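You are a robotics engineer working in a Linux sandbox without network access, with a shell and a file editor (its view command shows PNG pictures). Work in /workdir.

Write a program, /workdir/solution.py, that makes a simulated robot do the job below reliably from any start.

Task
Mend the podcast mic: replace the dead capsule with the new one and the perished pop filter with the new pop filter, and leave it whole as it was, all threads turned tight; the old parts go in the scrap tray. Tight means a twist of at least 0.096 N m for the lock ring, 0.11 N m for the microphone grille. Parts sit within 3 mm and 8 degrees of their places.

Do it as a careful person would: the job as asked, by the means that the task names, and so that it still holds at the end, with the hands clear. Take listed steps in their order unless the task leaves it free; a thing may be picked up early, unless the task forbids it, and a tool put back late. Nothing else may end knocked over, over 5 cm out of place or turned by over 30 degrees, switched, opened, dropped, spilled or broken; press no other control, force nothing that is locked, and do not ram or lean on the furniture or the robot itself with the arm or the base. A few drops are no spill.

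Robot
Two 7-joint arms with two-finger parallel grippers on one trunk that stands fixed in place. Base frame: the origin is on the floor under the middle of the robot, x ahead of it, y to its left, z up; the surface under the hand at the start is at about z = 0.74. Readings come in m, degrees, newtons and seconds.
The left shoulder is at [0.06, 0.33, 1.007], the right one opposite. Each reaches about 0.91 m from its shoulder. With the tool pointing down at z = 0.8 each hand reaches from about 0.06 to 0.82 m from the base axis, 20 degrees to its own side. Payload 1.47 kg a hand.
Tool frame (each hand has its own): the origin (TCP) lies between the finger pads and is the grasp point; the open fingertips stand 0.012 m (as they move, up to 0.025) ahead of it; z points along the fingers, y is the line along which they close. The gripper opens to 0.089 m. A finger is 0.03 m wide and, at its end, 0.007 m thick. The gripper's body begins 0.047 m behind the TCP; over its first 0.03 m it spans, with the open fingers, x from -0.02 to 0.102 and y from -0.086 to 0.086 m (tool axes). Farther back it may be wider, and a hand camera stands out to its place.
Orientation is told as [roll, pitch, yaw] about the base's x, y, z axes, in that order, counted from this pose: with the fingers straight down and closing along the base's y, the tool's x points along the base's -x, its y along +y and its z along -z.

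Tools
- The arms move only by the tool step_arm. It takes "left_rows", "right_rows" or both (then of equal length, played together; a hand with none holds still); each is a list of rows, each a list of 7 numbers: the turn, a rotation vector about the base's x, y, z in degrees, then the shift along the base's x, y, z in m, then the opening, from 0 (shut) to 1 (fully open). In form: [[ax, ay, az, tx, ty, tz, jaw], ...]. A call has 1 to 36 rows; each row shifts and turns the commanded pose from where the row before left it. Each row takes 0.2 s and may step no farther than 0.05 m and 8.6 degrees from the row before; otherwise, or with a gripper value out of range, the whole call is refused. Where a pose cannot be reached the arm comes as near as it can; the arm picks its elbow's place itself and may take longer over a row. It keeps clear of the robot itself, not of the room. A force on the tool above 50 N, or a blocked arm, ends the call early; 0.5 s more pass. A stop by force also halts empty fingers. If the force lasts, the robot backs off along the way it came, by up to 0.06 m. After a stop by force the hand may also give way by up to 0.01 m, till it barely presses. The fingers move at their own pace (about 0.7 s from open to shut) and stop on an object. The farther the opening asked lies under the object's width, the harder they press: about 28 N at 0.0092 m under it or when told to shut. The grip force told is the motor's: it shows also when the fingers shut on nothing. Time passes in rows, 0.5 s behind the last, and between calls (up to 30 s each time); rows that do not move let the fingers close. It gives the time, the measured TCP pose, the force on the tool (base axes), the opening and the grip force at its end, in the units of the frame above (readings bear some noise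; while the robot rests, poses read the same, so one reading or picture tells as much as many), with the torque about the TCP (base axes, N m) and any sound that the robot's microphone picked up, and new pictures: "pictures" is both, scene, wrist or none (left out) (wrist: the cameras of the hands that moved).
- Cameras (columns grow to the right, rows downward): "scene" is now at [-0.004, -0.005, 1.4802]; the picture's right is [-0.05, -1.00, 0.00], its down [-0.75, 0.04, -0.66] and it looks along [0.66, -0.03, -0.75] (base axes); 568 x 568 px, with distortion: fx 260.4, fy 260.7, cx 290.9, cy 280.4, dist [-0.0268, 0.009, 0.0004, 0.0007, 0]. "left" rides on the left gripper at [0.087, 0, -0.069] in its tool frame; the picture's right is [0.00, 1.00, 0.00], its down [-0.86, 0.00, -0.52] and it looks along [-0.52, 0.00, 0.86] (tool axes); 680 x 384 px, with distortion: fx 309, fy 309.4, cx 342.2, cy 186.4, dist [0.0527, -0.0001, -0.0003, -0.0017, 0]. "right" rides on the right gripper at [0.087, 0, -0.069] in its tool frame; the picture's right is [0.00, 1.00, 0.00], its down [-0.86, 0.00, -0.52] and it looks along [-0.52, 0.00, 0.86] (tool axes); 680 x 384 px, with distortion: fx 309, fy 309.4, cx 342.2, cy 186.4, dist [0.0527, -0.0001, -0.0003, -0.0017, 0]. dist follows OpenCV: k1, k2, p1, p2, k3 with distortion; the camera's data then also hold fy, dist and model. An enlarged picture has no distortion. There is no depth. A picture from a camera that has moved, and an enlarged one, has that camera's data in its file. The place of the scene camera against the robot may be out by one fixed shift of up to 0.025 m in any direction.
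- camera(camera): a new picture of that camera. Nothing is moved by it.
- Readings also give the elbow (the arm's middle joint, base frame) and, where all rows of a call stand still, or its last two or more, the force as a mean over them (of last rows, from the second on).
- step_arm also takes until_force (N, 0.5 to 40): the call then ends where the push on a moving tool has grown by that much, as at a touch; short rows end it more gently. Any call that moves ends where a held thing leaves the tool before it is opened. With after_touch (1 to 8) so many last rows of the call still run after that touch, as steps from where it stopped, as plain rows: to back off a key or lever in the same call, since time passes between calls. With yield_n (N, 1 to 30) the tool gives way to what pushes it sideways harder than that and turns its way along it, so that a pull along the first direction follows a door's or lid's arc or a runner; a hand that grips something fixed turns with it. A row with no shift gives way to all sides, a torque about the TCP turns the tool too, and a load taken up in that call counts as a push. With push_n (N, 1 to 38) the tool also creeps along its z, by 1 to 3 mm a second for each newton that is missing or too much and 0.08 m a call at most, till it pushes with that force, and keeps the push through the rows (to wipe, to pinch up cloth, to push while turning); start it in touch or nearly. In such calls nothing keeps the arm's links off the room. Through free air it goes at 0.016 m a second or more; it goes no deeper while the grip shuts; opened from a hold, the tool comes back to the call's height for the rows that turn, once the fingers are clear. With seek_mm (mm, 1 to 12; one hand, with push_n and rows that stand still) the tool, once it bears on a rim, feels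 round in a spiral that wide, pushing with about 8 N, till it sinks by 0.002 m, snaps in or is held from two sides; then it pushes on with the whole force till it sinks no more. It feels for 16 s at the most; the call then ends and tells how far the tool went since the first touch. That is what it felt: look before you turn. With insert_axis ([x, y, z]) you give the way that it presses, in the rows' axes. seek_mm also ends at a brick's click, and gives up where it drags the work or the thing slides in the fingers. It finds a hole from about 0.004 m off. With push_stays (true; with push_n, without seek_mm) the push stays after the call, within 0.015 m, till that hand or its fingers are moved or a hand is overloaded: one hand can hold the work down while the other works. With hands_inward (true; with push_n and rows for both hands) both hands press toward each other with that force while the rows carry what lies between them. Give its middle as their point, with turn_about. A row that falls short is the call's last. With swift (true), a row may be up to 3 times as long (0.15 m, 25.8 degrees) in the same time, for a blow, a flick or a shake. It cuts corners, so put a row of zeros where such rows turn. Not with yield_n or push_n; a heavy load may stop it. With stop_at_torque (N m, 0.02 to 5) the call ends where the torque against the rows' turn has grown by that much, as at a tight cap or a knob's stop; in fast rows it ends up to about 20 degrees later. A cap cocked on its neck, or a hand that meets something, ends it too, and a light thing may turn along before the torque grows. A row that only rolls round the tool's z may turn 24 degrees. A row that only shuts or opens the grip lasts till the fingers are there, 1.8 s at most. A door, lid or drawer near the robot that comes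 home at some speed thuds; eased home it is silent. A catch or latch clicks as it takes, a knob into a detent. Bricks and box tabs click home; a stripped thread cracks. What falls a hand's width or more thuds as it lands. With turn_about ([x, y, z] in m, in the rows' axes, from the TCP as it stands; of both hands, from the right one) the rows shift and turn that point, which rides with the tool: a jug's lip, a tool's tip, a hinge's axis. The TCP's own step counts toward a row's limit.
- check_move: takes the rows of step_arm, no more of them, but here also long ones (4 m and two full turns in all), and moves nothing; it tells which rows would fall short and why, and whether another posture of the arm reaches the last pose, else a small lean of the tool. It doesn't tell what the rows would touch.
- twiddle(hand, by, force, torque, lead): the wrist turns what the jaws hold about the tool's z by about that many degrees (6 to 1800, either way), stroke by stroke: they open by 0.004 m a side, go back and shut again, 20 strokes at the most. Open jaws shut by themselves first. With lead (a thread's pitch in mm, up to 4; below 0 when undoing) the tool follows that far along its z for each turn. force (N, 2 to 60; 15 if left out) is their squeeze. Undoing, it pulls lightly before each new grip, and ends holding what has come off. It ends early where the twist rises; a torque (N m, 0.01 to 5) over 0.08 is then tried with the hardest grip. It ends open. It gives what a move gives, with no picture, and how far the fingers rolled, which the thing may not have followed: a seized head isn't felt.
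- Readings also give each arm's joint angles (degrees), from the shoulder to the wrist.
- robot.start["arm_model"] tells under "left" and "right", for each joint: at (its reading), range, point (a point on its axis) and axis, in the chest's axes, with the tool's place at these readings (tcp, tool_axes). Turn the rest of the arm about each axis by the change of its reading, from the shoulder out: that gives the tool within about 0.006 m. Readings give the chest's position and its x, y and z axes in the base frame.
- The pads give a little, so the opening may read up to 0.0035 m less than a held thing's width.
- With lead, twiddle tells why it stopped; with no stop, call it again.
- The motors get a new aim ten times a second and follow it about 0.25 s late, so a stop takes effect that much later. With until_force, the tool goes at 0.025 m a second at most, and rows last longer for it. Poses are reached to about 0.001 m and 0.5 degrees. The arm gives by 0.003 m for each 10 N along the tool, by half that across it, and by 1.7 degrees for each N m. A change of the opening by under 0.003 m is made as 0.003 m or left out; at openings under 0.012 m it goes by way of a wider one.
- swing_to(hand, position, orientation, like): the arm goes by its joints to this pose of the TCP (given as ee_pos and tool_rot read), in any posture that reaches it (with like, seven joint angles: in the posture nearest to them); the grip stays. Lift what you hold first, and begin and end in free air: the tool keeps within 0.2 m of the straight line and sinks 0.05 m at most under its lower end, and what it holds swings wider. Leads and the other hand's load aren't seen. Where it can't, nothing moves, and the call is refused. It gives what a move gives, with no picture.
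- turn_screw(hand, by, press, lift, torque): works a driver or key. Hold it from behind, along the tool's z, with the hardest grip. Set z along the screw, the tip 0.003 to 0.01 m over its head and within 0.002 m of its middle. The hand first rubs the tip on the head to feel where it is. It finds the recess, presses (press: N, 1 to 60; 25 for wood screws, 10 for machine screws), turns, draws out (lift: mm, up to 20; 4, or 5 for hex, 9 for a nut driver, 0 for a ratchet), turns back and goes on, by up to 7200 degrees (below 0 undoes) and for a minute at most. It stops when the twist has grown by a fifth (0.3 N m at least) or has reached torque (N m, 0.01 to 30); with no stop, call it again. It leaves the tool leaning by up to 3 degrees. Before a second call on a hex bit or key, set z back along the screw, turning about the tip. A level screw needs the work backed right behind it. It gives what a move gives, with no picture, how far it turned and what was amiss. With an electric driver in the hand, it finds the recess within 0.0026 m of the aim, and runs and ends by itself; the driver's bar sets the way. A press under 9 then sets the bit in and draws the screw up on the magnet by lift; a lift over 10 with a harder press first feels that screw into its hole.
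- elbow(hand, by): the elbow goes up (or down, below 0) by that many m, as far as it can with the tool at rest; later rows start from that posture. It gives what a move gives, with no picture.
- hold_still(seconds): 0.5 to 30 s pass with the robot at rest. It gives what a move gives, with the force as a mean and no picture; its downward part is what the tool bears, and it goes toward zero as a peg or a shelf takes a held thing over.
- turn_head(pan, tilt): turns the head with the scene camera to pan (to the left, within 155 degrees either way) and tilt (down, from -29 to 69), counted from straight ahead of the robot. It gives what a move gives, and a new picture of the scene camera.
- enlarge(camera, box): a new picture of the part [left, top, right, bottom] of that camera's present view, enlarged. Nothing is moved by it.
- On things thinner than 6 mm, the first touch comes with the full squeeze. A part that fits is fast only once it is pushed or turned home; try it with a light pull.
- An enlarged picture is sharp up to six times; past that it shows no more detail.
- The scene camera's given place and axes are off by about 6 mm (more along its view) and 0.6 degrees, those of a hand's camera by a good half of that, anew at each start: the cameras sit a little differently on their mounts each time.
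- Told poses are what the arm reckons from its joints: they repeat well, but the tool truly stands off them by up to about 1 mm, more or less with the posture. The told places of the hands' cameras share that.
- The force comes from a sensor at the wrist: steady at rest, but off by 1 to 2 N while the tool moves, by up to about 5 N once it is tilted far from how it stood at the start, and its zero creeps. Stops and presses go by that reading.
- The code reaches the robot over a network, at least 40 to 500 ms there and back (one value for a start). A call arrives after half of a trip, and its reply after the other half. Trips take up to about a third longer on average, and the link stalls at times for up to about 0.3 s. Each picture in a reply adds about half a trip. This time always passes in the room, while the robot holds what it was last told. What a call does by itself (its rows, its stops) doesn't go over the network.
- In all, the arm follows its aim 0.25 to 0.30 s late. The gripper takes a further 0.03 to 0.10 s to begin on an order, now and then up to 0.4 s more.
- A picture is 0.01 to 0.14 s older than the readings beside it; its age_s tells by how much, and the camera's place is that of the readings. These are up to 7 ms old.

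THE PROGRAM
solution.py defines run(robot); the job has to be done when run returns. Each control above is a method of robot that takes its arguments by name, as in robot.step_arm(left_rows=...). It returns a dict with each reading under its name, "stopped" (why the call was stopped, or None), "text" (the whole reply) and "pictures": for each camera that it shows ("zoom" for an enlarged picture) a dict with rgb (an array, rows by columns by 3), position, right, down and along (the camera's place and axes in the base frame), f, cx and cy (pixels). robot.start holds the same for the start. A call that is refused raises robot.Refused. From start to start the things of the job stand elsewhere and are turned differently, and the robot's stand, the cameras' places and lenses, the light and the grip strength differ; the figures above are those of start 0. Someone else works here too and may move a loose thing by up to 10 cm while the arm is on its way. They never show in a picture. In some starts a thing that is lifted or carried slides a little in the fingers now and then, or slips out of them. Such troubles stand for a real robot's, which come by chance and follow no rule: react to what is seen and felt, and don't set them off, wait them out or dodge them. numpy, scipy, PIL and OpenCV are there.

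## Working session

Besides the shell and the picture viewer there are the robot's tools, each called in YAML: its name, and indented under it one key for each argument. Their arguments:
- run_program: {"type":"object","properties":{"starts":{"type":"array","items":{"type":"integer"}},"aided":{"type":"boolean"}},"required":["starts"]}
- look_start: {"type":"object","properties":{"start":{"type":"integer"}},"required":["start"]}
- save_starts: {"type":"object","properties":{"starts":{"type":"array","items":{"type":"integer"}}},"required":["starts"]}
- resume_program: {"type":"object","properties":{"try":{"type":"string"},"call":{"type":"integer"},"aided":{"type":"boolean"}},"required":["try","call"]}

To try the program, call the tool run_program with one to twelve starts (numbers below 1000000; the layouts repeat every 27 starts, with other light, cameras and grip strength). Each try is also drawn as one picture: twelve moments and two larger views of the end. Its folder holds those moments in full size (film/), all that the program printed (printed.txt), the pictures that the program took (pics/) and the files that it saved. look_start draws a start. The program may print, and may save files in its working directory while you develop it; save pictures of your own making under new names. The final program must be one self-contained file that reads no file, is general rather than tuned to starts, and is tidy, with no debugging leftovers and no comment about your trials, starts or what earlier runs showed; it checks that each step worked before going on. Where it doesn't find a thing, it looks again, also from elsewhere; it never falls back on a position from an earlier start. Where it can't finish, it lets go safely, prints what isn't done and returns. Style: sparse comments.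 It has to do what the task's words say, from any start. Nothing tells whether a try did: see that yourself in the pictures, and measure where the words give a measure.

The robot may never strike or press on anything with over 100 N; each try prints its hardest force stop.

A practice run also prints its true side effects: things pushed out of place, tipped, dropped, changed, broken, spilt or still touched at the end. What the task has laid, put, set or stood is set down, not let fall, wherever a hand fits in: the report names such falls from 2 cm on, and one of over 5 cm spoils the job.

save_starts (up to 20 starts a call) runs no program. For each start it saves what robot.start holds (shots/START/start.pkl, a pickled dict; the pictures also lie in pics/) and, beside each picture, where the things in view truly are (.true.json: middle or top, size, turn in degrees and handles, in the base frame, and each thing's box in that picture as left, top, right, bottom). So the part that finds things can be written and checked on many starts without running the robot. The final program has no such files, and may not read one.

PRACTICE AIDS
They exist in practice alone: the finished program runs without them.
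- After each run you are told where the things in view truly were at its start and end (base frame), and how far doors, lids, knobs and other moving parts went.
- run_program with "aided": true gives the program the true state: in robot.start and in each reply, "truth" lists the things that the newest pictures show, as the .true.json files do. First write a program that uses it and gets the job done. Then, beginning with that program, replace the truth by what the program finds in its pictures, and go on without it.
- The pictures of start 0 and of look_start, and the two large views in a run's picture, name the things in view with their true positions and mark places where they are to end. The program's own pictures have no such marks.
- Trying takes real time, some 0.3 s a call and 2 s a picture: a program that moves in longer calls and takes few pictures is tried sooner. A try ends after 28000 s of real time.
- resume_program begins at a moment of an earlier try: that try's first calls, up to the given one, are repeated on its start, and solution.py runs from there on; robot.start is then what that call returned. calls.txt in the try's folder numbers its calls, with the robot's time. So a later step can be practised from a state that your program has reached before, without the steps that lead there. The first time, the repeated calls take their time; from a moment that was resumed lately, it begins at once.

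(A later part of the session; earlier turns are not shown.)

View /workdir/pics/a.png

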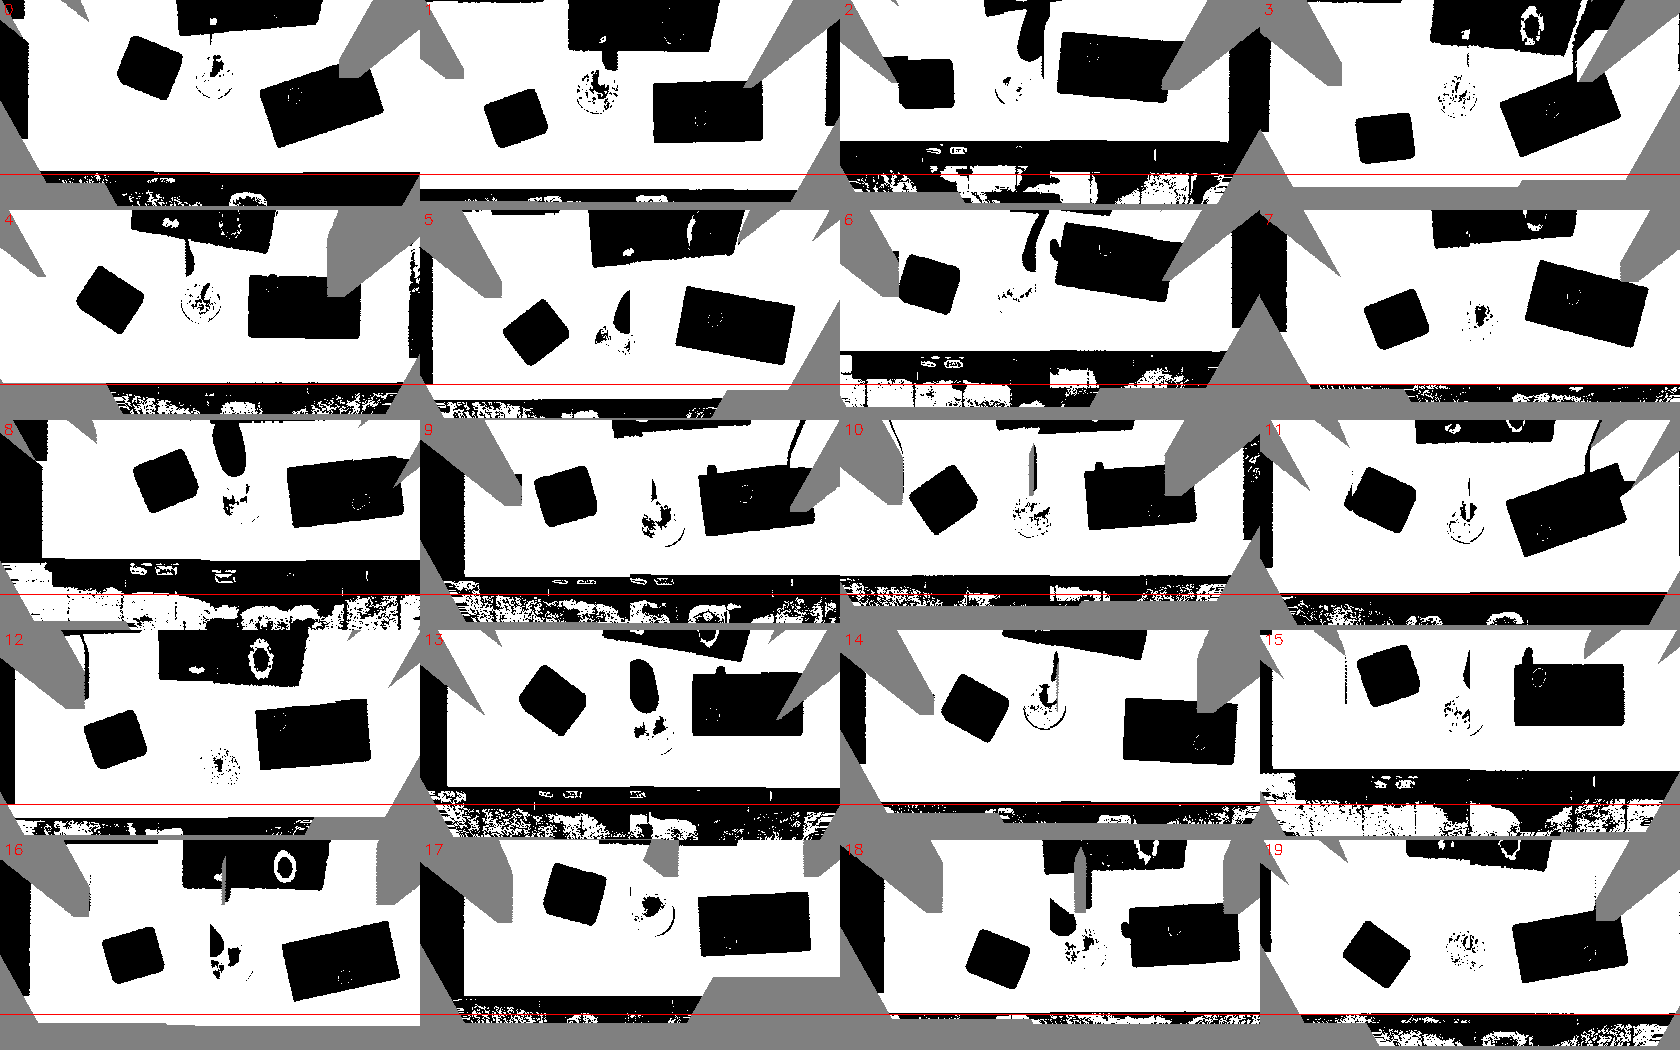

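```bash
cd /workdir; ls; ls dev; cat dev/p1_base.py; cat dev/p2_vision.py
```

```text
__pycache__
dev
pics
runs
shots
solution.py
start0
debug.py
dsheet.py
exp_thread.py
last.py
lib.py
load.py
mk.sh
mk2.sh
off.py
p1_base.py
p2_vision.py
p3_hand.py
proto.py
shapes.py
sheet.py
"""Mend the podcast mic: strip it, scrap the old capsule and pop filter, rebuild it with the new ones."""
from dataclasses import dataclass

import cv2
import numpy as np
from scipy import ndimage
from scipy.optimize import least_squares
from scipy.spatial.transform import Rotation

TABLE = 0.74
FULL_OPENING = 0.089
SHOULDER = {"left": np.array([0.06, 0.33, 1.007]), "right": np.array([0.06, -0.33, 1.007])}
UP = np.array([0.0, 0.0, 1.0])
LEVEL = np.eye(3)[:2]
GRID_STEP = 0.003
GRID = np.stack(np.meshgrid(np.arange(0.27, 0.90, GRID_STEP), np.arange(-0.63, 0.63, GRID_STEP), indexing="ij"), -1)
TRAY_SIZE = np.array([0.15, 0.12])
TRAY_COLOUR = (1.1, 0.1, -0.65)


class Trouble(Exception):
    """A step that cannot be done."""


def norm(v):
    return float(np.linalg.norm(v))


def at(xy, z):
    return np.array([xy[0], xy[1], z], float)


def heading(degrees):
    return np.array([np.cos(np.radians(degrees)), np.sin(np.radians(degrees)), 0.0])


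def wrapped(degrees):
    return (degrees + 180.0) % 360.0 - 180.0


def tool_axes(yaw, lean=0.0, roll=0.0):
    """Fingers down, the camera behind them as seen along yaw; lean points them ahead."""
    return Rotation.from_euler("xyz", [roll, -lean, yaw], degrees=True).as_matrix() @ np.diag([-1.0, 1.0, -1.0])


def fingertip(gap):
    """How far the fingertips stand ahead of the TCP."""
    return np.sqrt(0.055**2 - (gap / 2 - 0.009) ** 2) - 0.030


def finger_points(gap, side):
    """Points round one finger, in the tool's axes."""
    tip = fingertip(gap)
    return np.array([(x, side * (gap / 2 + thickness), z)
                     for z in np.linspace(tip, -0.047, 6) for x in (-0.016, 0, 0.016)
                     for thickness in (0, 0.008 + 0.45 * (tip - z))])


class Shape:
    """A round body, given by its cross-section: (radius, height) in mm, anticlockwise."""

    CELL = 0.00025

    def __init__(self, *corners, blur=0.0002):
        self.corners = np.array(corners, float) / 1000
        self.radius, self.height = self.corners.max(0)
        self.blur = blur
        sides = np.roll(self.corners, -1, 0) - self.corners
        self.normals = sides[:, ::-1] * [1, -1] / np.linalg.norm(sides, axis=1, keepdims=True)
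        section = np.zeros((int(self.height / self.CELL) + 4, int(self.radius / self.CELL) + 4), np.uint8)
        cv2.fillPoly(section, [np.round(self.corners / self.CELL).astype(np.int32) + [0, 1]], 1)
        self.section = cv2.erode(section, np.ones((3, 3), np.uint8)) > 0

    def holds(self, points):
        """Which points, given in the body's own axes, lie inside it."""
        rows, columns = self.section.shape
        r = np.round(np.hypot(points[..., 0], points[..., 1]) / self.CELL).astype(int)
        z = np.round(points[..., 2] / self.CELL).astype(int) + 1
        return self.section[np.clip(z, 0, rows - 1), np.minimum(r, columns - 1)]

    def edges(self, eye, spacing):
        """Points and tangents of the rims and outlines that face the eye."""
        points, tangents = [], []
        distance, facing = np.hypot(*eye[:2]), np.arctan2(eye[1], eye[0])
        for i, (r, z) in enumerate(self.corners):
            before, after = self.normals[i - 1], self.normals[i]
            r2, z2 = self.corners[(i + 1) % len(self.corners)]
            if r > 0:
                angles = np.arange(0, 2 * np.pi, spacing / r)
                seen = [n[0] * (distance * np.cos(angles - facing) - r) + n[1] * (eye[2] - z) > 0
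                        for n in (before, after)]
                crease = before @ after < (0.8 if max(abs(before[0]), abs(after[0])) > 0.97 else 0.5)
                angles = angles[seen[0] | seen[1] if crease else seen[0] ^ seen[1]]
                points += [(r * np.cos(a), r * np.sin(a), z) for a in angles]
                tangents += [(-np.sin(a), np.cos(a), 0) for a in angles]
            grazing = (r - after[1] * (eye[2] - z) / after[0]) / distance if after[0] > 0.05 else 2
            if abs(grazing) < 1 and r + r2 > 0:
                count = int(np.hypot(r2 - r, z2 - z) / spacing + 0.5)
                for a in facing + np.arccos(grazing) * np.array([1, -1]):
                    first, last = at(r * heading(np.degrees(a)), z), at(r2 * heading(np.degrees(a)), z2)
                    points += [first + (k + 0.5) / count * (last - first) for k in range(count)]
                    tangents += [(last - first) / norm(last - first)] * count
        return np.array(points), np.array(tangents)


@dataclass
class Body:
    """A shape at a place: the middle of its underside and the direction of its axis."""
    shape: Shape
    foot: np.ndarray
    axis: np.ndarray = None

    def __post_init__(self):
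        self.axis = UP if self.axis is None else self.axis / norm(self.axis)
        across = np.cross(self.axis, [0.6, 0.8, 0.0] if abs(self.axis[2]) > 0.3 else UP)
        across /= norm(across)
        self.axes = np.column_stack([across, np.cross(self.axis, across), self.axis])

    @property
    def middle(self):
        return self.foot + self.axis * self.shape.height / 2

    @property
    def tilt(self):
        return float(np.degrees(np.arccos(np.clip(self.axis[2], -1, 1))))

    def holds(self, points):
        return self.shape.holds((points - self.foot) @ self.axes)

    def skin(self, grown=0.0, shares=(0.0,)):
        """Points all round it: on its rims, or at these shares of the way from each rim to the next."""
        corners, angles = self.shape.corners, np.linspace(0, 2 * np.pi, 16, endpoint=False)
        sides = np.roll(corners, -1, 0) - corners
        wide = (np.linalg.norm(sides, axis=1) > 0.0025) | (shares == (0.0,))
        r, z = np.concatenate([(corners + s * sides + grown * self.shape.normals)[wide] for s in shares]).T
        local = np.stack([np.outer(r, np.cos(angles)), np.outer(r, np.sin(angles)), np.outer(z, np.ones(16))], -1)
        return self.foot + local.reshape(-1, 3) @ self.axes.T

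    def shifted(self, shift):
        return Body(self.shape, self.foot + shift, self.axis)


class View:
    """A hand camera's picture, freed of distortion, with the camera's corrected place."""

    def __init__(self, picture, tcp, tool, gap, mount, correction):
        self.tcp, self.tool, self.gap, self.mount = tcp, tool, gap, mount
        self.focal = np.array([picture["f"], picture.get("fy", picture["f"])])
        self.centre = np.array([picture["cx"], picture["cy"]])
        self.rgb = np.ascontiguousarray(picture["rgb"])
        if picture.get("dist") is not None:
            lens = np.array([[self.focal[0], 0, self.centre[0]], [0, self.focal[1], self.centre[1]], [0, 0, 1]])
            maps = cv2.initUndistortRectifyMap(lens, np.array(picture["dist"], float), None, lens,
                                               self.rgb.shape[1::-1], cv2.CV_32FC1)
            self.rgb = cv2.remap(self.rgb, *maps, cv2.INTER_LINEAR, borderMode=cv2.BORDER_REPLICATE)
        self.log = np.log(self.rgb.astype(np.float32) + 12)
        red, green, blue = np.moveaxis(cv2.GaussianBlur(self.log, (0, 0), 1.0), -1, 0)
        self.colours = np.dstack([red - green, blue - green, (red + green + blue) / 3])
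        self.slopes = {}
        self.correct(correction)

    def correct(self, correction):
        place, axes = self.mount
        self.eye = self.tcp + self.tool @ (place + correction[:3])
        self.axes = self.tool @ Rotation.from_rotvec(correction[3:]).as_matrix() @ axes

    def project(self, points):
        local = (points - self.eye) @ self.axes
        return local[..., :2] / np.maximum(local[..., 2:], 1e-3) * self.focal + self.centre

    def scale(self, point):
        """Pixels per metre at a point."""
        return self.focal[0] / max((point - self.eye) @ self.axes[:, 2], 1e-3)

    def inside(self, pixels, margin=3):
        return np.all((pixels >= margin) & (pixels < np.array(self.rgb.shape[1::-1]) - margin), -1)

    def sample(self, points, hiding=()):
        """The colours at the points; not a number where the fingers or these bodies are in front."""
        hidden = np.zeros(self.rgb.shape[:2], np.uint8)
        fingers = [self.tcp + finger_points(self.gap, side) @ self.tool.T for side in (-1, 1)]
        for skin in fingers + [body.skin(0.003) for body in hiding]:
            skin = skin[(skin - self.eye) @ self.axes[:, 2] > 0.02]
            if len(skin) > 2:
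                cv2.fillConvexPoly(hidden, cv2.convexHull(self.project(skin).astype(np.int32)), 1)
        pixels = np.round(self.project(points))
        inside = self.inside(pixels)
        column, row = np.moveaxis(pixels * inside[..., None], -1, 0).astype(int)
        seen = inside & (cv2.dilate(hidden, np.ones((7, 7), np.uint8))[row, column] == 0)
        return np.where(seen[..., None], self.colours[row, column], np.nan)

    def colours_of(self, body, others=()):
        points = body.skin(0.0002, (0.25, 0.5, 0.75))
        colours = self.sample(points[self.clear(points, [body, *others])])
        return colours[~np.isnan(colours[:, 0])]

    def in_fingers(self, points):
        x, y, z = np.moveaxis((points - self.tcp) @ self.tool, -1, 0)
        behind_tip = fingertip(self.gap) + 0.001 - z
        outside = np.abs(y) - self.gap / 2
        return ((behind_tip > 0) & (np.abs(x) < 0.0165 + 0.03 * (behind_tip > 0.055))
                & (outside > -0.0006) & (outside < 0.009 + 0.45 * behind_tip))

    def clear(self, points, bodies):
        """Which points are hidden neither by the bodies nor by the fingers."""
        rays = self.eye - points
        lengths = np.linalg.norm(rays, axis=1, keepdims=True)
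        steps = np.r_[np.arange(0.0005, 0.02, 0.0007), np.arange(0.02, lengths.max() - 0.05, 0.0025)]
        way = points[:, None] + (rays / lengths)[:, None] * steps[:, None]
        hidden = self.in_fingers(way)
        for body in bodies:
            hidden |= body.holds(way)
        return ~hidden.any(1) & self.inside(self.project(points))

    def edges(self, body, others=()):
        """The body's visible edge points, and their normals in the picture."""
        points, tangents = body.shape.edges((self.eye - body.foot) @ body.axes, body.shape.radius / 14)
        points, tangents = body.foot + points @ body.axes.T, tangents @ body.axes.T
        seen = self.clear(points, [body, *others])
        along = self.project(points[seen] + tangents[seen] * 1e-4) - self.project(points[seen])
        return points[seen], along[:, ::-1] * [1, -1] / (np.linalg.norm(along, axis=1, keepdims=True) + 1e-12)

    def slope(self, sigma, meshed):
        """The picture's colour gradients at one sharpness; for meshed things also those of its grain."""
        if (sigma, meshed) not in self.slopes:
            brightness = self.log.mean(2, keepdims=True)
            layers = [0.7 * brightness, 1.5 * (self.log - brightness)]
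            if meshed:
                layers.append(3 * np.abs(brightness - cv2.GaussianBlur(brightness, (0, 0), sigma)[..., None]))
            smooth = cv2.GaussianBlur(np.concatenate(layers, 2), (0, 0), sigma)
            down, right = np.gradient(smooth * 2.5 * sigma, axis=(0, 1))
            products = [right * right, 2 * right * down, down * down]
            self.slopes[sigma, meshed] = np.dstack([p.sum(2) for p in products])
        return self.slopes[sigma, meshed]

    def contrast(self, body, pixels, normals, blur=0.0):
        """How strong an edge with these normals is at these pixels (edge points by places)."""
        sigma = max(1.0, round(2 * max(blur, body.shape.blur) * self.scale(body.middle)) / 2)
        slope = self.slope(sigma, body.shape.blur > 0.0005)
        found = cv2.remap(slope, *np.moveaxis(pixels.astype(np.float32), -1, 0), cv2.INTER_LINEAR)
        nx, ny = normals.T[..., None]
        return np.sqrt(np.maximum(found[..., 0] * nx * nx + found[..., 1] * nx * ny + found[..., 2] * ny * ny, 0))

    def match(self, body, others, reach):
        """For each edge point, the nearest clear edge of the picture across it."""
        points, normals = self.edges(body, others)
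        if len(points) < 12:
            return points[:0], normals[:0], np.zeros(0), np.zeros(0)
        scale = self.scale(body.middle)
        count = int(max(reach * scale, 2.5) * 2) + 1
        offsets = np.arange(-count, count + 1) / 2
        pixels = self.project(points)
        strength = self.contrast(body, pixels[:, None] + normals[:, None] * offsets[:, None], normals)
        left, middle, right = strength[:, :-2], strength[:, 1:-1], strength[:, 2:]
        nearness = np.exp(-2 * (offsets[1:-1] / offsets[-1]) ** 2)
        peaks = np.sqrt(middle) * nearness * ((middle > left) & (middle >= right))
        best = np.arange(len(points)), peaks.argmax(1)
        bend = np.minimum(left[best] - 2 * middle[best] + right[best], -1e-6)
        offset = offsets[1:-1][best[1]] + np.clip((left[best] - right[best]) / bend / 4, -0.25, 0.25)
        weight = np.clip((middle[best] - 0.02) / 0.1, 0, 1) * (peaks[best] > 0)
        return points, normals, (pixels * normals).sum(1) + offset, weight

    def misfit(self, points, normals, target):
        """Distances from the matched edges, in metres at the points."""
        depth = (points - self.eye) @ self.axes[:, 2]
        return ((self.project(points) * normals).sum(1) - target) * depth / self.focal[0]

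    def search(self, body, ways, reach, others=(), count=1):
        """The places, shifted along the ways, where the body's edges fall best on the picture's."""
        points, normals = self.edges(body, others)
        if len(points) < 12:
            return [body]
        half = int(min(reach / 0.0005, 10 if len(ways) > 2 else 25))
        steps = np.linspace(-reach, reach, 2 * half + 1)
        shifts = np.stack(np.meshgrid(*[steps] * len(ways)), -1).reshape(-1, len(ways)) @ np.array(ways)
        strength = self.contrast(body, self.project(points[:, None] + shifts), normals, 0.35 * reach / half)
        score = np.minimum(strength, 0.25).mean(0)
        found = []
        while len(found) < count and score.max() > 0:
            best = shifts[score.argmax()]
            found.append(body.shifted(best))
            score[np.linalg.norm(shifts - best, axis=1) < max(0.003, 3 * reach / half)] = 0
        return found or [body]

    def locate(self, body, ways, reach, others=(), also=(), tilts=(), count=3):
        """The best fit within reach along the ways; it may also shift along `also` and tilt."""
        fits = [self.fit(b, [*ways, *also], tilts, others) for b in [body] + self.search(body, ways, reach, others, count)]
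        return max(fits, key=lambda fit: fit[1] - 2 * norm(fit[0].foot - body.foot))

    def fit(self, body, ways=(), tilts=(), others=()):
        """Refine a body's place along the ways and about the tilt axes; gives it and the share of edges found."""
        ways, tilts = np.reshape(ways, (-1, 3)), np.reshape(tilts, (-1, 3))
        for reach in (0.002, 0.0012, 0.0007):
            points, normals, target, weight = self.match(body, others, max(reach, 1.5 * body.shape.blur))
            if weight.sum() < 8:
                return body, 0.0

            def moved(p, what):
                turn = Rotation.from_rotvec(p[len(ways):] @ tilts / body.shape.radius / 1000)
                return body.middle + turn.apply(what - body.middle) + p[:len(ways)] @ ways / 1000

            def residuals(p):
                return np.r_[self.misfit(moved(p, points), normals, target) * weight * 1000, 0.03 * p]

            p = least_squares(residuals, np.zeros(len(ways) + len(tilts)), loss="cauchy", f_scale=reach * 300).x
            near = np.exp(-(self.misfit(moved(p, points), normals, target) / (0.0004 + body.shape.blur)) ** 2)
            foot = moved(p, body.foot)
            body = Body(body.shape, foot, moved(p, body.foot + body.axis) - foot)
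        return body, float(np.mean(near * np.minimum(2 * weight, 1)))


def calibrate(views, bodies, correction, trust=0.001):
    """The camera's mounting error, and the bodies' places anew, from views that show them."""
    for reach in (0.003, 0.002, 0.001, 0.0007):
        matches = []
        for view in views:
            view.correct(correction)
            for i, body in enumerate(bodies):
                others = [b for b in bodies if b is not body] + [Body(NECK, at(body.foot, TABLE))]
                matches.append((view, i, *view.match(body, others, reach)))

        def residuals(p):
            shifts = p[6:].reshape(-1, 2)
            found = [p[:3] / 50, p[3:6] / 15, p[6:] * trust]
            for view, i, points, normals, target, weight in matches:
                view.correct(p[:6] / 1000)
                found.append(view.misfit(points + at(shifts[i] / 1000, 0), normals, target) * weight * 1000)
            return np.concatenate(found)

        first = np.r_[correction * 1000, np.zeros(2 * len(bodies))]
        solution = least_squares(residuals, first, loss="cauchy", f_scale=reach * 300)
        correction, shifts = solution.x[:6] / 1000, solution.x[6:].reshape(-1, 2) / 1000
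        bodies = [Body(b.shape, b.foot + at(shift, 0)) for b, shift in zip(bodies, shifts)]
    return correction, bodies, float(np.mean(np.abs(solution.fun) < 0.5))


def likeness(colours, wanted):
    """0 to 1: how like the wanted colour these are. Both count from the mat's colour."""
    hue = np.array(wanted[:2])
    along = colours[..., :2] @ hue / (hue @ hue)
    aside = np.linalg.norm(colours[..., :2] - along[..., None] * hue, axis=-1) / (0.05 + 0.2 * norm(hue))
    paler = np.maximum(1 - along, (along - 1) / 2) / 0.45
    return np.nan_to_num(np.exp(-(aside**2 + paler**2 + ((colours[..., 2] - wanted[2]) / 0.7) ** 2) ** 2 / 2))


def is_mat(colours):
    return (np.abs(colours[..., 0]) < 0.08) & (np.abs(colours[..., 1]) < 0.14) & (np.abs(colours[..., 2] + 0.2) < 0.8)


def grid_at(z):
    return np.dstack([GRID, np.full(GRID.shape[:2], z)])


def spots(view, mat, part, z, hiding=()):
    """Places on the level z that stand out in the part's colour and size, as (score, xy), best first."""
    like = likeness(view.sample(grid_at(z), hiding) - mat, part.colour).astype(np.float32)
    size = part.shape.radius / GRID_STEP
    score = cv2.GaussianBlur(like, (0, 0), 0.6 * size) - 1.3 * cv2.GaussianBlur(like, (0, 0), 2.5 * size)
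    peaks = (score == ndimage.maximum_filter(score, int(3 * size))) & (score > 0.1)
    return sorted(zip(score[peaks], GRID[peaks]), key=lambda spot: -spot[0])


def tray_in(view, mat, hiding=()):
    """The scrap tray as (misfit, middle, direction of its long side), or None."""
    colours = view.sample(grid_at(TABLE + 0.018), hiding) - mat
    labels, count = ndimage.label(ndimage.binary_opening(likeness(colours, TRAY_COLOUR) > 0.2, iterations=2))
    found = []
    for label in range(1, count + 1):
        cells = GRID[labels == label].astype(np.float32)
        middle, sides, angle = cv2.minAreaRect(cells)
        misfit = norm(np.sort(sides)[::-1] - TRAY_SIZE) + 0.03 * (1 - len(cells) * GRID_STEP**2 / np.prod(TRAY_SIZE))
        if misfit < 0.04:
            found.append((misfit, np.array(middle), heading(angle + 90 * (sides[1] > sides[0]))[:2]))
    return min(found, key=lambda tray: tray[0], default=None)
```

```bash
cd /workdir; cat dev/shapes.py; cat dev/p3_hand.py; cat dev/debug.py; cat dev/mk2.sh
```

```text
STAND = Shape((0, 0), (65.5, 0), (65.8, 9.9), (0, 14))
NECK = Shape((0, 0), (14.5, 0), (14.5, 58), (23.6, 86), (0, 86))
HEAD = Shape((11, -9), (23.6, 0), (19.4, 0), (19.3, 6.8), (18.3, 8), (14, 8), (13.9, 23.6), (13, 24.3), (11, 24.1))
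FOAM = Shape((0, 0), (27.4, 0), (28.8, 3.8), (28.9, 39.3), (26.4, 48.6), (21.6, 53), (12, 56), (0, 57))
GRILLE = Shape((0, 0), (23.2, 0), (23.2, 12), (22.8, 12.1), (22.8, 56), (21.3, 62), (17.5, 65), (8, 66.7), (0, 67),
               blur=0.001)
FILTER = Shape((0, 0), (17.9, 0), (18, 16.9), (16.8, 18), (0, 18))
LOCK = Shape((14.6, 0), (17.3, 0), (17.5, 20.4), (16.6, 21.2), (11.1, 21.1), (11.2, 17.9), (14.6, 17.9))
DAMPER = Shape((10.9, 0), (13.7, 0), (13.8, 8.4), (13.1, 9), (10.9, 9))
CAP = Shape((0, 0), (13.4, 0), (13.5, 9.5), (12.3, 10.6), (0, 10.6))
CAPSULE = Shape((0, 0), (9.2, 0), (10.4, 1.2), (10.4, 14.2), (13.7, 14.2), (13.8, 16.3), (10.5, 16.6), (10.5, 36.3),
                (8.8, 37.7), (8.3, 37.7), (8.3, 37.6), (0, 37.6))


@dataclass(eq=False)
class Part:
    name: str
    shape: Shape
    colour: tuple      # log of red by green, of blue by green and of brightness, less the mat's
    seat: float        # height of its underside on the mic
    hold: float        # how far above its underside the TCP grips it
    squeeze: float     # the opening asked for
    pitch: float = 0.0
    body: Body = None  # where it was last seen


def parts():
    return (Part("foam windshield", FOAM, (0.33, -1.1, -0.25), 0.846, 0.047, 0.0515),
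            Part("grille", GRILLE, (0.08, 0.05, -0.2), 0.826, 0.047, 0.039, pitch=0.001),
            Part("perished pop filter", FILTER, (0.3, -0.28, -0.5), 0.865, 0.0275, 0.029),
            Part("resonator cap", CAP, (0.09, 0.03, 0.35), 0.8663, 0.0262, 0.021),
            Part("lock ring", LOCK, (0.08, 0.04, -0.35), 0.844, 0.028, 0.028, pitch=0.00125),
            Part("damping ring", DAMPER, (-0.5, -0.39, -0.6), 0.8526, 0.0265, 0.022),
            Part("dead capsule", CAPSULE, (0.13, 0.03, -0.85), 0.836, 0.045, 0.014),
            Part("new capsule", CAPSULE, (0.47, -1.0, -0.7), 0.836, 0.045, 0.014),
            Part("new pop filter", FILTER, (-0.36, 0.45, -0.5), 0.865, 0.031, 0.0345))


class Hand:
    """One arm. It keeps track of the commanded pose, from which the rows are counted."""

    def __init__(self, robot, side):
        self.robot, self.side = robot, side
        self.sign = 1 if side == "left" else -1
        self.reply = {**robot.start, **robot.camera(camera=side)}
        self.lens = self.reply["pictures"][side]
        self.mount = ((self.lens["position"] - self.position) @ self.axes,
                      self.axes.T @ np.column_stack([self.lens[k] for k in ("right", "down", "along")]))
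        self.opening = self.gap
        self.correction = np.zeros(6)
        self.take_bearings()

    def read(self, name):
        return np.array(self.reply[f"{self.side}_{name}"], float)

    @property
    def position(self):
        return self.read("ee_pos")

    @property
    def axes(self):
        roll, pitch, yaw = self.read("tool_rot")
        return tool_axes(yaw, -pitch, roll)

    @property
    def gap(self):
        return float(self.read("finger_gap"))

    def take_bearings(self):
        _, pitch, yaw = self.read("tool_rot")
        self.aim, self.aim_axes, self.readings = self.position, self.axes, 1
        self.yaw, self.lean = self.nearest_yaw(yaw, self.aim, 360), -float(np.round(pitch))

    def azimuth(self, point):
        d = point[:2] - SHOULDER[self.side][:2]
        return float(np.degrees(np.arctan2(d[1], d[0])))

    def yaw_at(self, point, turn=0.0):
        """The yaw that lies `turn` degrees (0 to 310) from the near end of the wrist's range."""
        return self.azimuth(point) + self.sign * (turn + 15)

    def nearest_yaw(self, yaw, point, period=180):
        first = self.yaw_at(point, -25)
        return first + self.sign * (self.sign * (yaw - first) % period)

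    def spare_reach(self, point, yaw=0.0, lean=0.0):
        z = tool_axes(yaw, lean)[:, 2]
        to_flange = point - 0.247 * z - SHOULDER[self.side]
        aside = to_flange - (to_flange @ z) * z
        return 0.641 - norm(to_flange - 0.076 * aside / norm(aside))

    def call(self, control, **arguments):
        self.reply = {**self.reply, **getattr(self.robot, control)(**arguments)}
        return self.reply["stopped"]

    def play(self, rows, **options):
        for first in range(0, len(rows), 36):
            part = [[float(v) for v in row] for row in rows[first:first + 36]]
            if self.call("step_arm", **{f"{self.side}_rows": part}, **options):
                break
        return self.reply["stopped"]

    def row(self, turn=(0, 0, 0), shift=(0, 0, 0)):
        return [*turn, *shift, min(1.0, max(0.0, self.opening / FULL_OPENING))]

    def turn_to(self, axes):
        turn = Rotation.from_matrix(axes @ self.aim_axes.T).as_rotvec(degrees=True)
        self.aim_axes = axes
        return turn

    def rows_to(self, point, yaw, lean, step):
        only_roll = abs(lean) + abs(self.lean) < 0.01 and norm(point - self.aim) < 0.003
        angle = np.hypot(yaw - self.yaw, lean - self.lean)
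        count = int(max(1, np.ceil(norm(point - self.aim) / step), np.ceil(angle / (23.5 if only_roll else 8))))
        rows, origin = [], self.aim
        for share in np.arange(1, count + 1) / count:
            shift = np.round(origin + share * (point - origin) - self.aim, 4)  # rows count in tenths of a mm
            axes = tool_axes(self.yaw + share * (yaw - self.yaw), self.lean + share * (lean - self.lean))
            rows.append(self.row(self.turn_to(axes), shift))
            self.aim = self.aim + shift
        self.yaw, self.lean = yaw, lean
        return rows

    def trim(self):
        """Rows that take out what the orientation has drifted."""
        turn = self.turn_to(tool_axes(self.yaw, self.lean))
        count = int(np.ceil(norm(turn) / 8)) if norm(turn) > 0.005 else 0
        return [self.row(turn / max(count, 1))] * count

    def move(self, *points, yaw=None, lean=None, step=0.035, settle=0, **options):
        """Go through the points; the turn is made on the longest leg. Tells why it stopped, if it did."""
        points = [np.array(p, float) for p in points] or [self.aim]
        longest = np.argmax([norm((b - a)[:2]) for a, b in zip([self.aim] + points, points)])
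        rows = self.trim()
        for i, point in enumerate(points):
            rows += self.rows_to(point, yaw if i == longest and yaw is not None else self.yaw,
                                 lean if i == longest and lean is not None else self.lean, step)
        stopped = self.play(rows + [self.row()] * settle, **options)
        if stopped or norm(self.position - self.aim) > 0.005:
            self.restart()
        return stopped

    def restart(self):
        """After a stop the rows count from where the tool is."""
        self.yaw += wrapped(self.read("tool_rot")[2] - self.yaw)
        self.aim, self.aim_axes, self.readings = self.position, self.axes, 0

    def go(self, *points, **how):
        """A move through free air that has to arrive."""
        goal = np.array(points[-1] if points else self.aim, float)
        stopped = self.move(*points, **how)
        if not stopped and norm(self.position - goal) > 0.005:
            stopped = self.move(goal, **how)
        if stopped or norm(self.position - goal) > 0.005:
            raise Trouble(f"the {self.side} hand did not get to {np.round(goal, 3)}")
        drift = Rotation.from_matrix(self.axes @ self.aim_axes.T).as_rotvec() * [1, 1, 0]
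        if norm(self.position - self.aim) > 0.0015 or norm(drift) > 0.009:
            self.readings = 0
        self.readings += 1
        gain = max(0.12, 1 / (self.readings + 0.3))
        self.aim = self.aim + gain * (self.position - self.aim)
        self.aim_axes = Rotation.from_rotvec(gain * drift).as_matrix() @ self.aim_axes

    def lower(self, z, force, xy=None):
        """Go down to z by feel; tells whether something was touched."""
        return bool(self.move(at(self.aim if xy is None else xy, z), step=0.005, until_force=force))

    def jaws(self, opening, settle=0):
        self.opening = opening
        self.play([self.row()] * (1 + settle))

    def view(self, picture):
        return View(self.reply["pictures"][picture], self.position, self.axes, self.gap, self.mount, self.correction)

    def look(self):
        self.call("camera", camera=self.side)
        return self.view(self.side)

    def zoom(self, point, radius):
        """An enlarged picture of what lies within radius of a point."""
        lens = self.lens
        height, width = lens["rgb"].shape[:2]
        x, y, z = ((point - self.position) @ self.axes - self.mount[0] - self.correction[:3]) @ self.mount[1]
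        middle = np.array([lens["cx"], lens["cy"]]) + lens["f"] * np.array([x, y]) / max(z, 0.03)
        half = np.clip(lens["f"] * radius / max(z, 0.03), 32, height / 2) * np.array([width / height, 1])
        middle = np.clip(middle, half, [width, height] - half)
        self.call("enlarge", camera=self.side, box=[int(v) for v in (*(middle - half), *(middle + half))])
        return self.view("zoom")


# ---- debug layer ----
import pickle as _pickle, sys as _sys, time as _time, traceback as _tb, builtins as _b
class Spy:
    def __init__(s, robot):
        s.r = robot; s.start = robot.start; s.Refused = robot.Refused; s.truth = {}; s.now = {}; s.data = []; s.n = 0
        s.log = open('log.txt', 'w'); s.t = 0; s.last = robot.start; s.up('start', {}, robot.start); s.cpu = _time.process_time()
    def note(s, *a):
        s.log.write('# ' + ' '.join(str(np.round(x, 4).tolist()) if isinstance(x, (np.ndarray, float)) else str(x) for x in a) + '\n'); s.log.flush()
    def where(s):
        f = _sys._getframe(2); names = []
        while f:
            if f.f_code.co_name not in ('<lambda>', 'call', 'run', '_run', '<module>', 'play', 'up') and 'solution' in f.f_code.co_filename: names.append(f.f_code.co_name)
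            f = f.f_back
        return '<'.join(names[:6])
    def up(s, name, k, r):
        t = r.get('truth')
        if t is not None:
            s.now = {x['name']: x for x in (t['things'] if isinstance(t, dict) else t)}; s.truth.update(s.now)
        s.t = r.get('t', s.t); s.last = {**s.last, **{a: b for a, b in r.items() if a != 'pictures'}}
        side = 'left' if 'left_rows' in k or k.get('hand') == 'left' or k.get('camera') == 'left' else 'right'
        d = ''
        for key, v in k.items():
            if key.endswith('_rows'):
                a = np.array(v); d += ' n%d turn%s shift%s jaw%.4f' % (len(a), np.round(a[:, :3].sum(0), 1).tolist(), np.round(a[:, 3:6].sum(0) * 1000, 1).tolist(), a[-1, 6] * 0.089)
            elif key not in ('hand', 'camera'): d += ' %s=%s' % (key, v)
        L = s.last; g = lambda n: L.get(side + '_' + n)
        line = '%d %.1f %s %s%s' % (s.n, s.t, name, side[0].upper(), d)
        if name not in ('camera', 'enlarge'):
            line += ' -> p%s r%s F%s M%s gap%s g%s j%s' % (g('ee_pos'), g('tool_rot'), g('ft_force'), g('moment'), g('finger_gap'), g('gripper_force'), [round(x) for x in g('joint angles')])
        if r.get('stopped'): line += ' STOP ' + str(r['stopped'])
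        extra = {a: r[a] for a in r if a not in s.start and 'joints allow' not in a and 'mean' not in a and not any(w in a for w in ('taken', 'times'))}
        if extra and name != 'start': line += ' EXTRA ' + str(extra)
        for cam, p in (r.get('pictures') or {}).items():
            line += ' pic%d' % len(s.data)
            s.data.append(dict(tag=s.where() + ' ' + cam, pic=p, truth=dict(s.now), all=dict(s.truth), side=side, pos=np.array(g('ee_pos')), rot=np.array(g('tool_rot')), gap=g('finger_gap'), t=s.t, call=s.n))
        s.log.write(line.replace(', ', ',') + ' @' + s.where() + '\n'); s.log.flush(); s.n += 1
        return r
    def __getattr__(s, n):
        def call(**k): return s.up(n, k, getattr(s.r, n)(**k))
        return call
    def save(s):
        for d in s.data:
            d['pic'] = {**d['pic'], 'rgb': cv2.imencode('.png', d['pic']['rgb'])[1]}
        _pickle.dump(s.data, open('data.pkl', 'wb'))
_view = Hand.view
def _hview(self, picture):
    self.robot.data[-1].update(mount=self.mount, correction=self.correction.copy(), mat=getattr(self, 'mat', None)); return _view(self, picture)
Hand.view = _hview
_run = run
def run(robot):
    global SPY
    SPY = Spy(robot)
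    try:
        _run(SPY)
    except Exception:
        print(_tb.format_exc()[-1500:]); SPY.note(_tb.format_exc())
    print('t %.0f calls %d cpu %.0f' % (SPY.t, SPY.n, _time.process_time() - SPY.cpu)); SPY.save()
#!/bin/sh
# base+vision+shapes+hand + stdin + debug
cd /workdir; (cat dev/p1_base.py dev/p2_vision.py dev/shapes.py dev/p3_hand.py; cat; cat dev/debug.py) > solution.py; python3 -m py_compile solution.py
```

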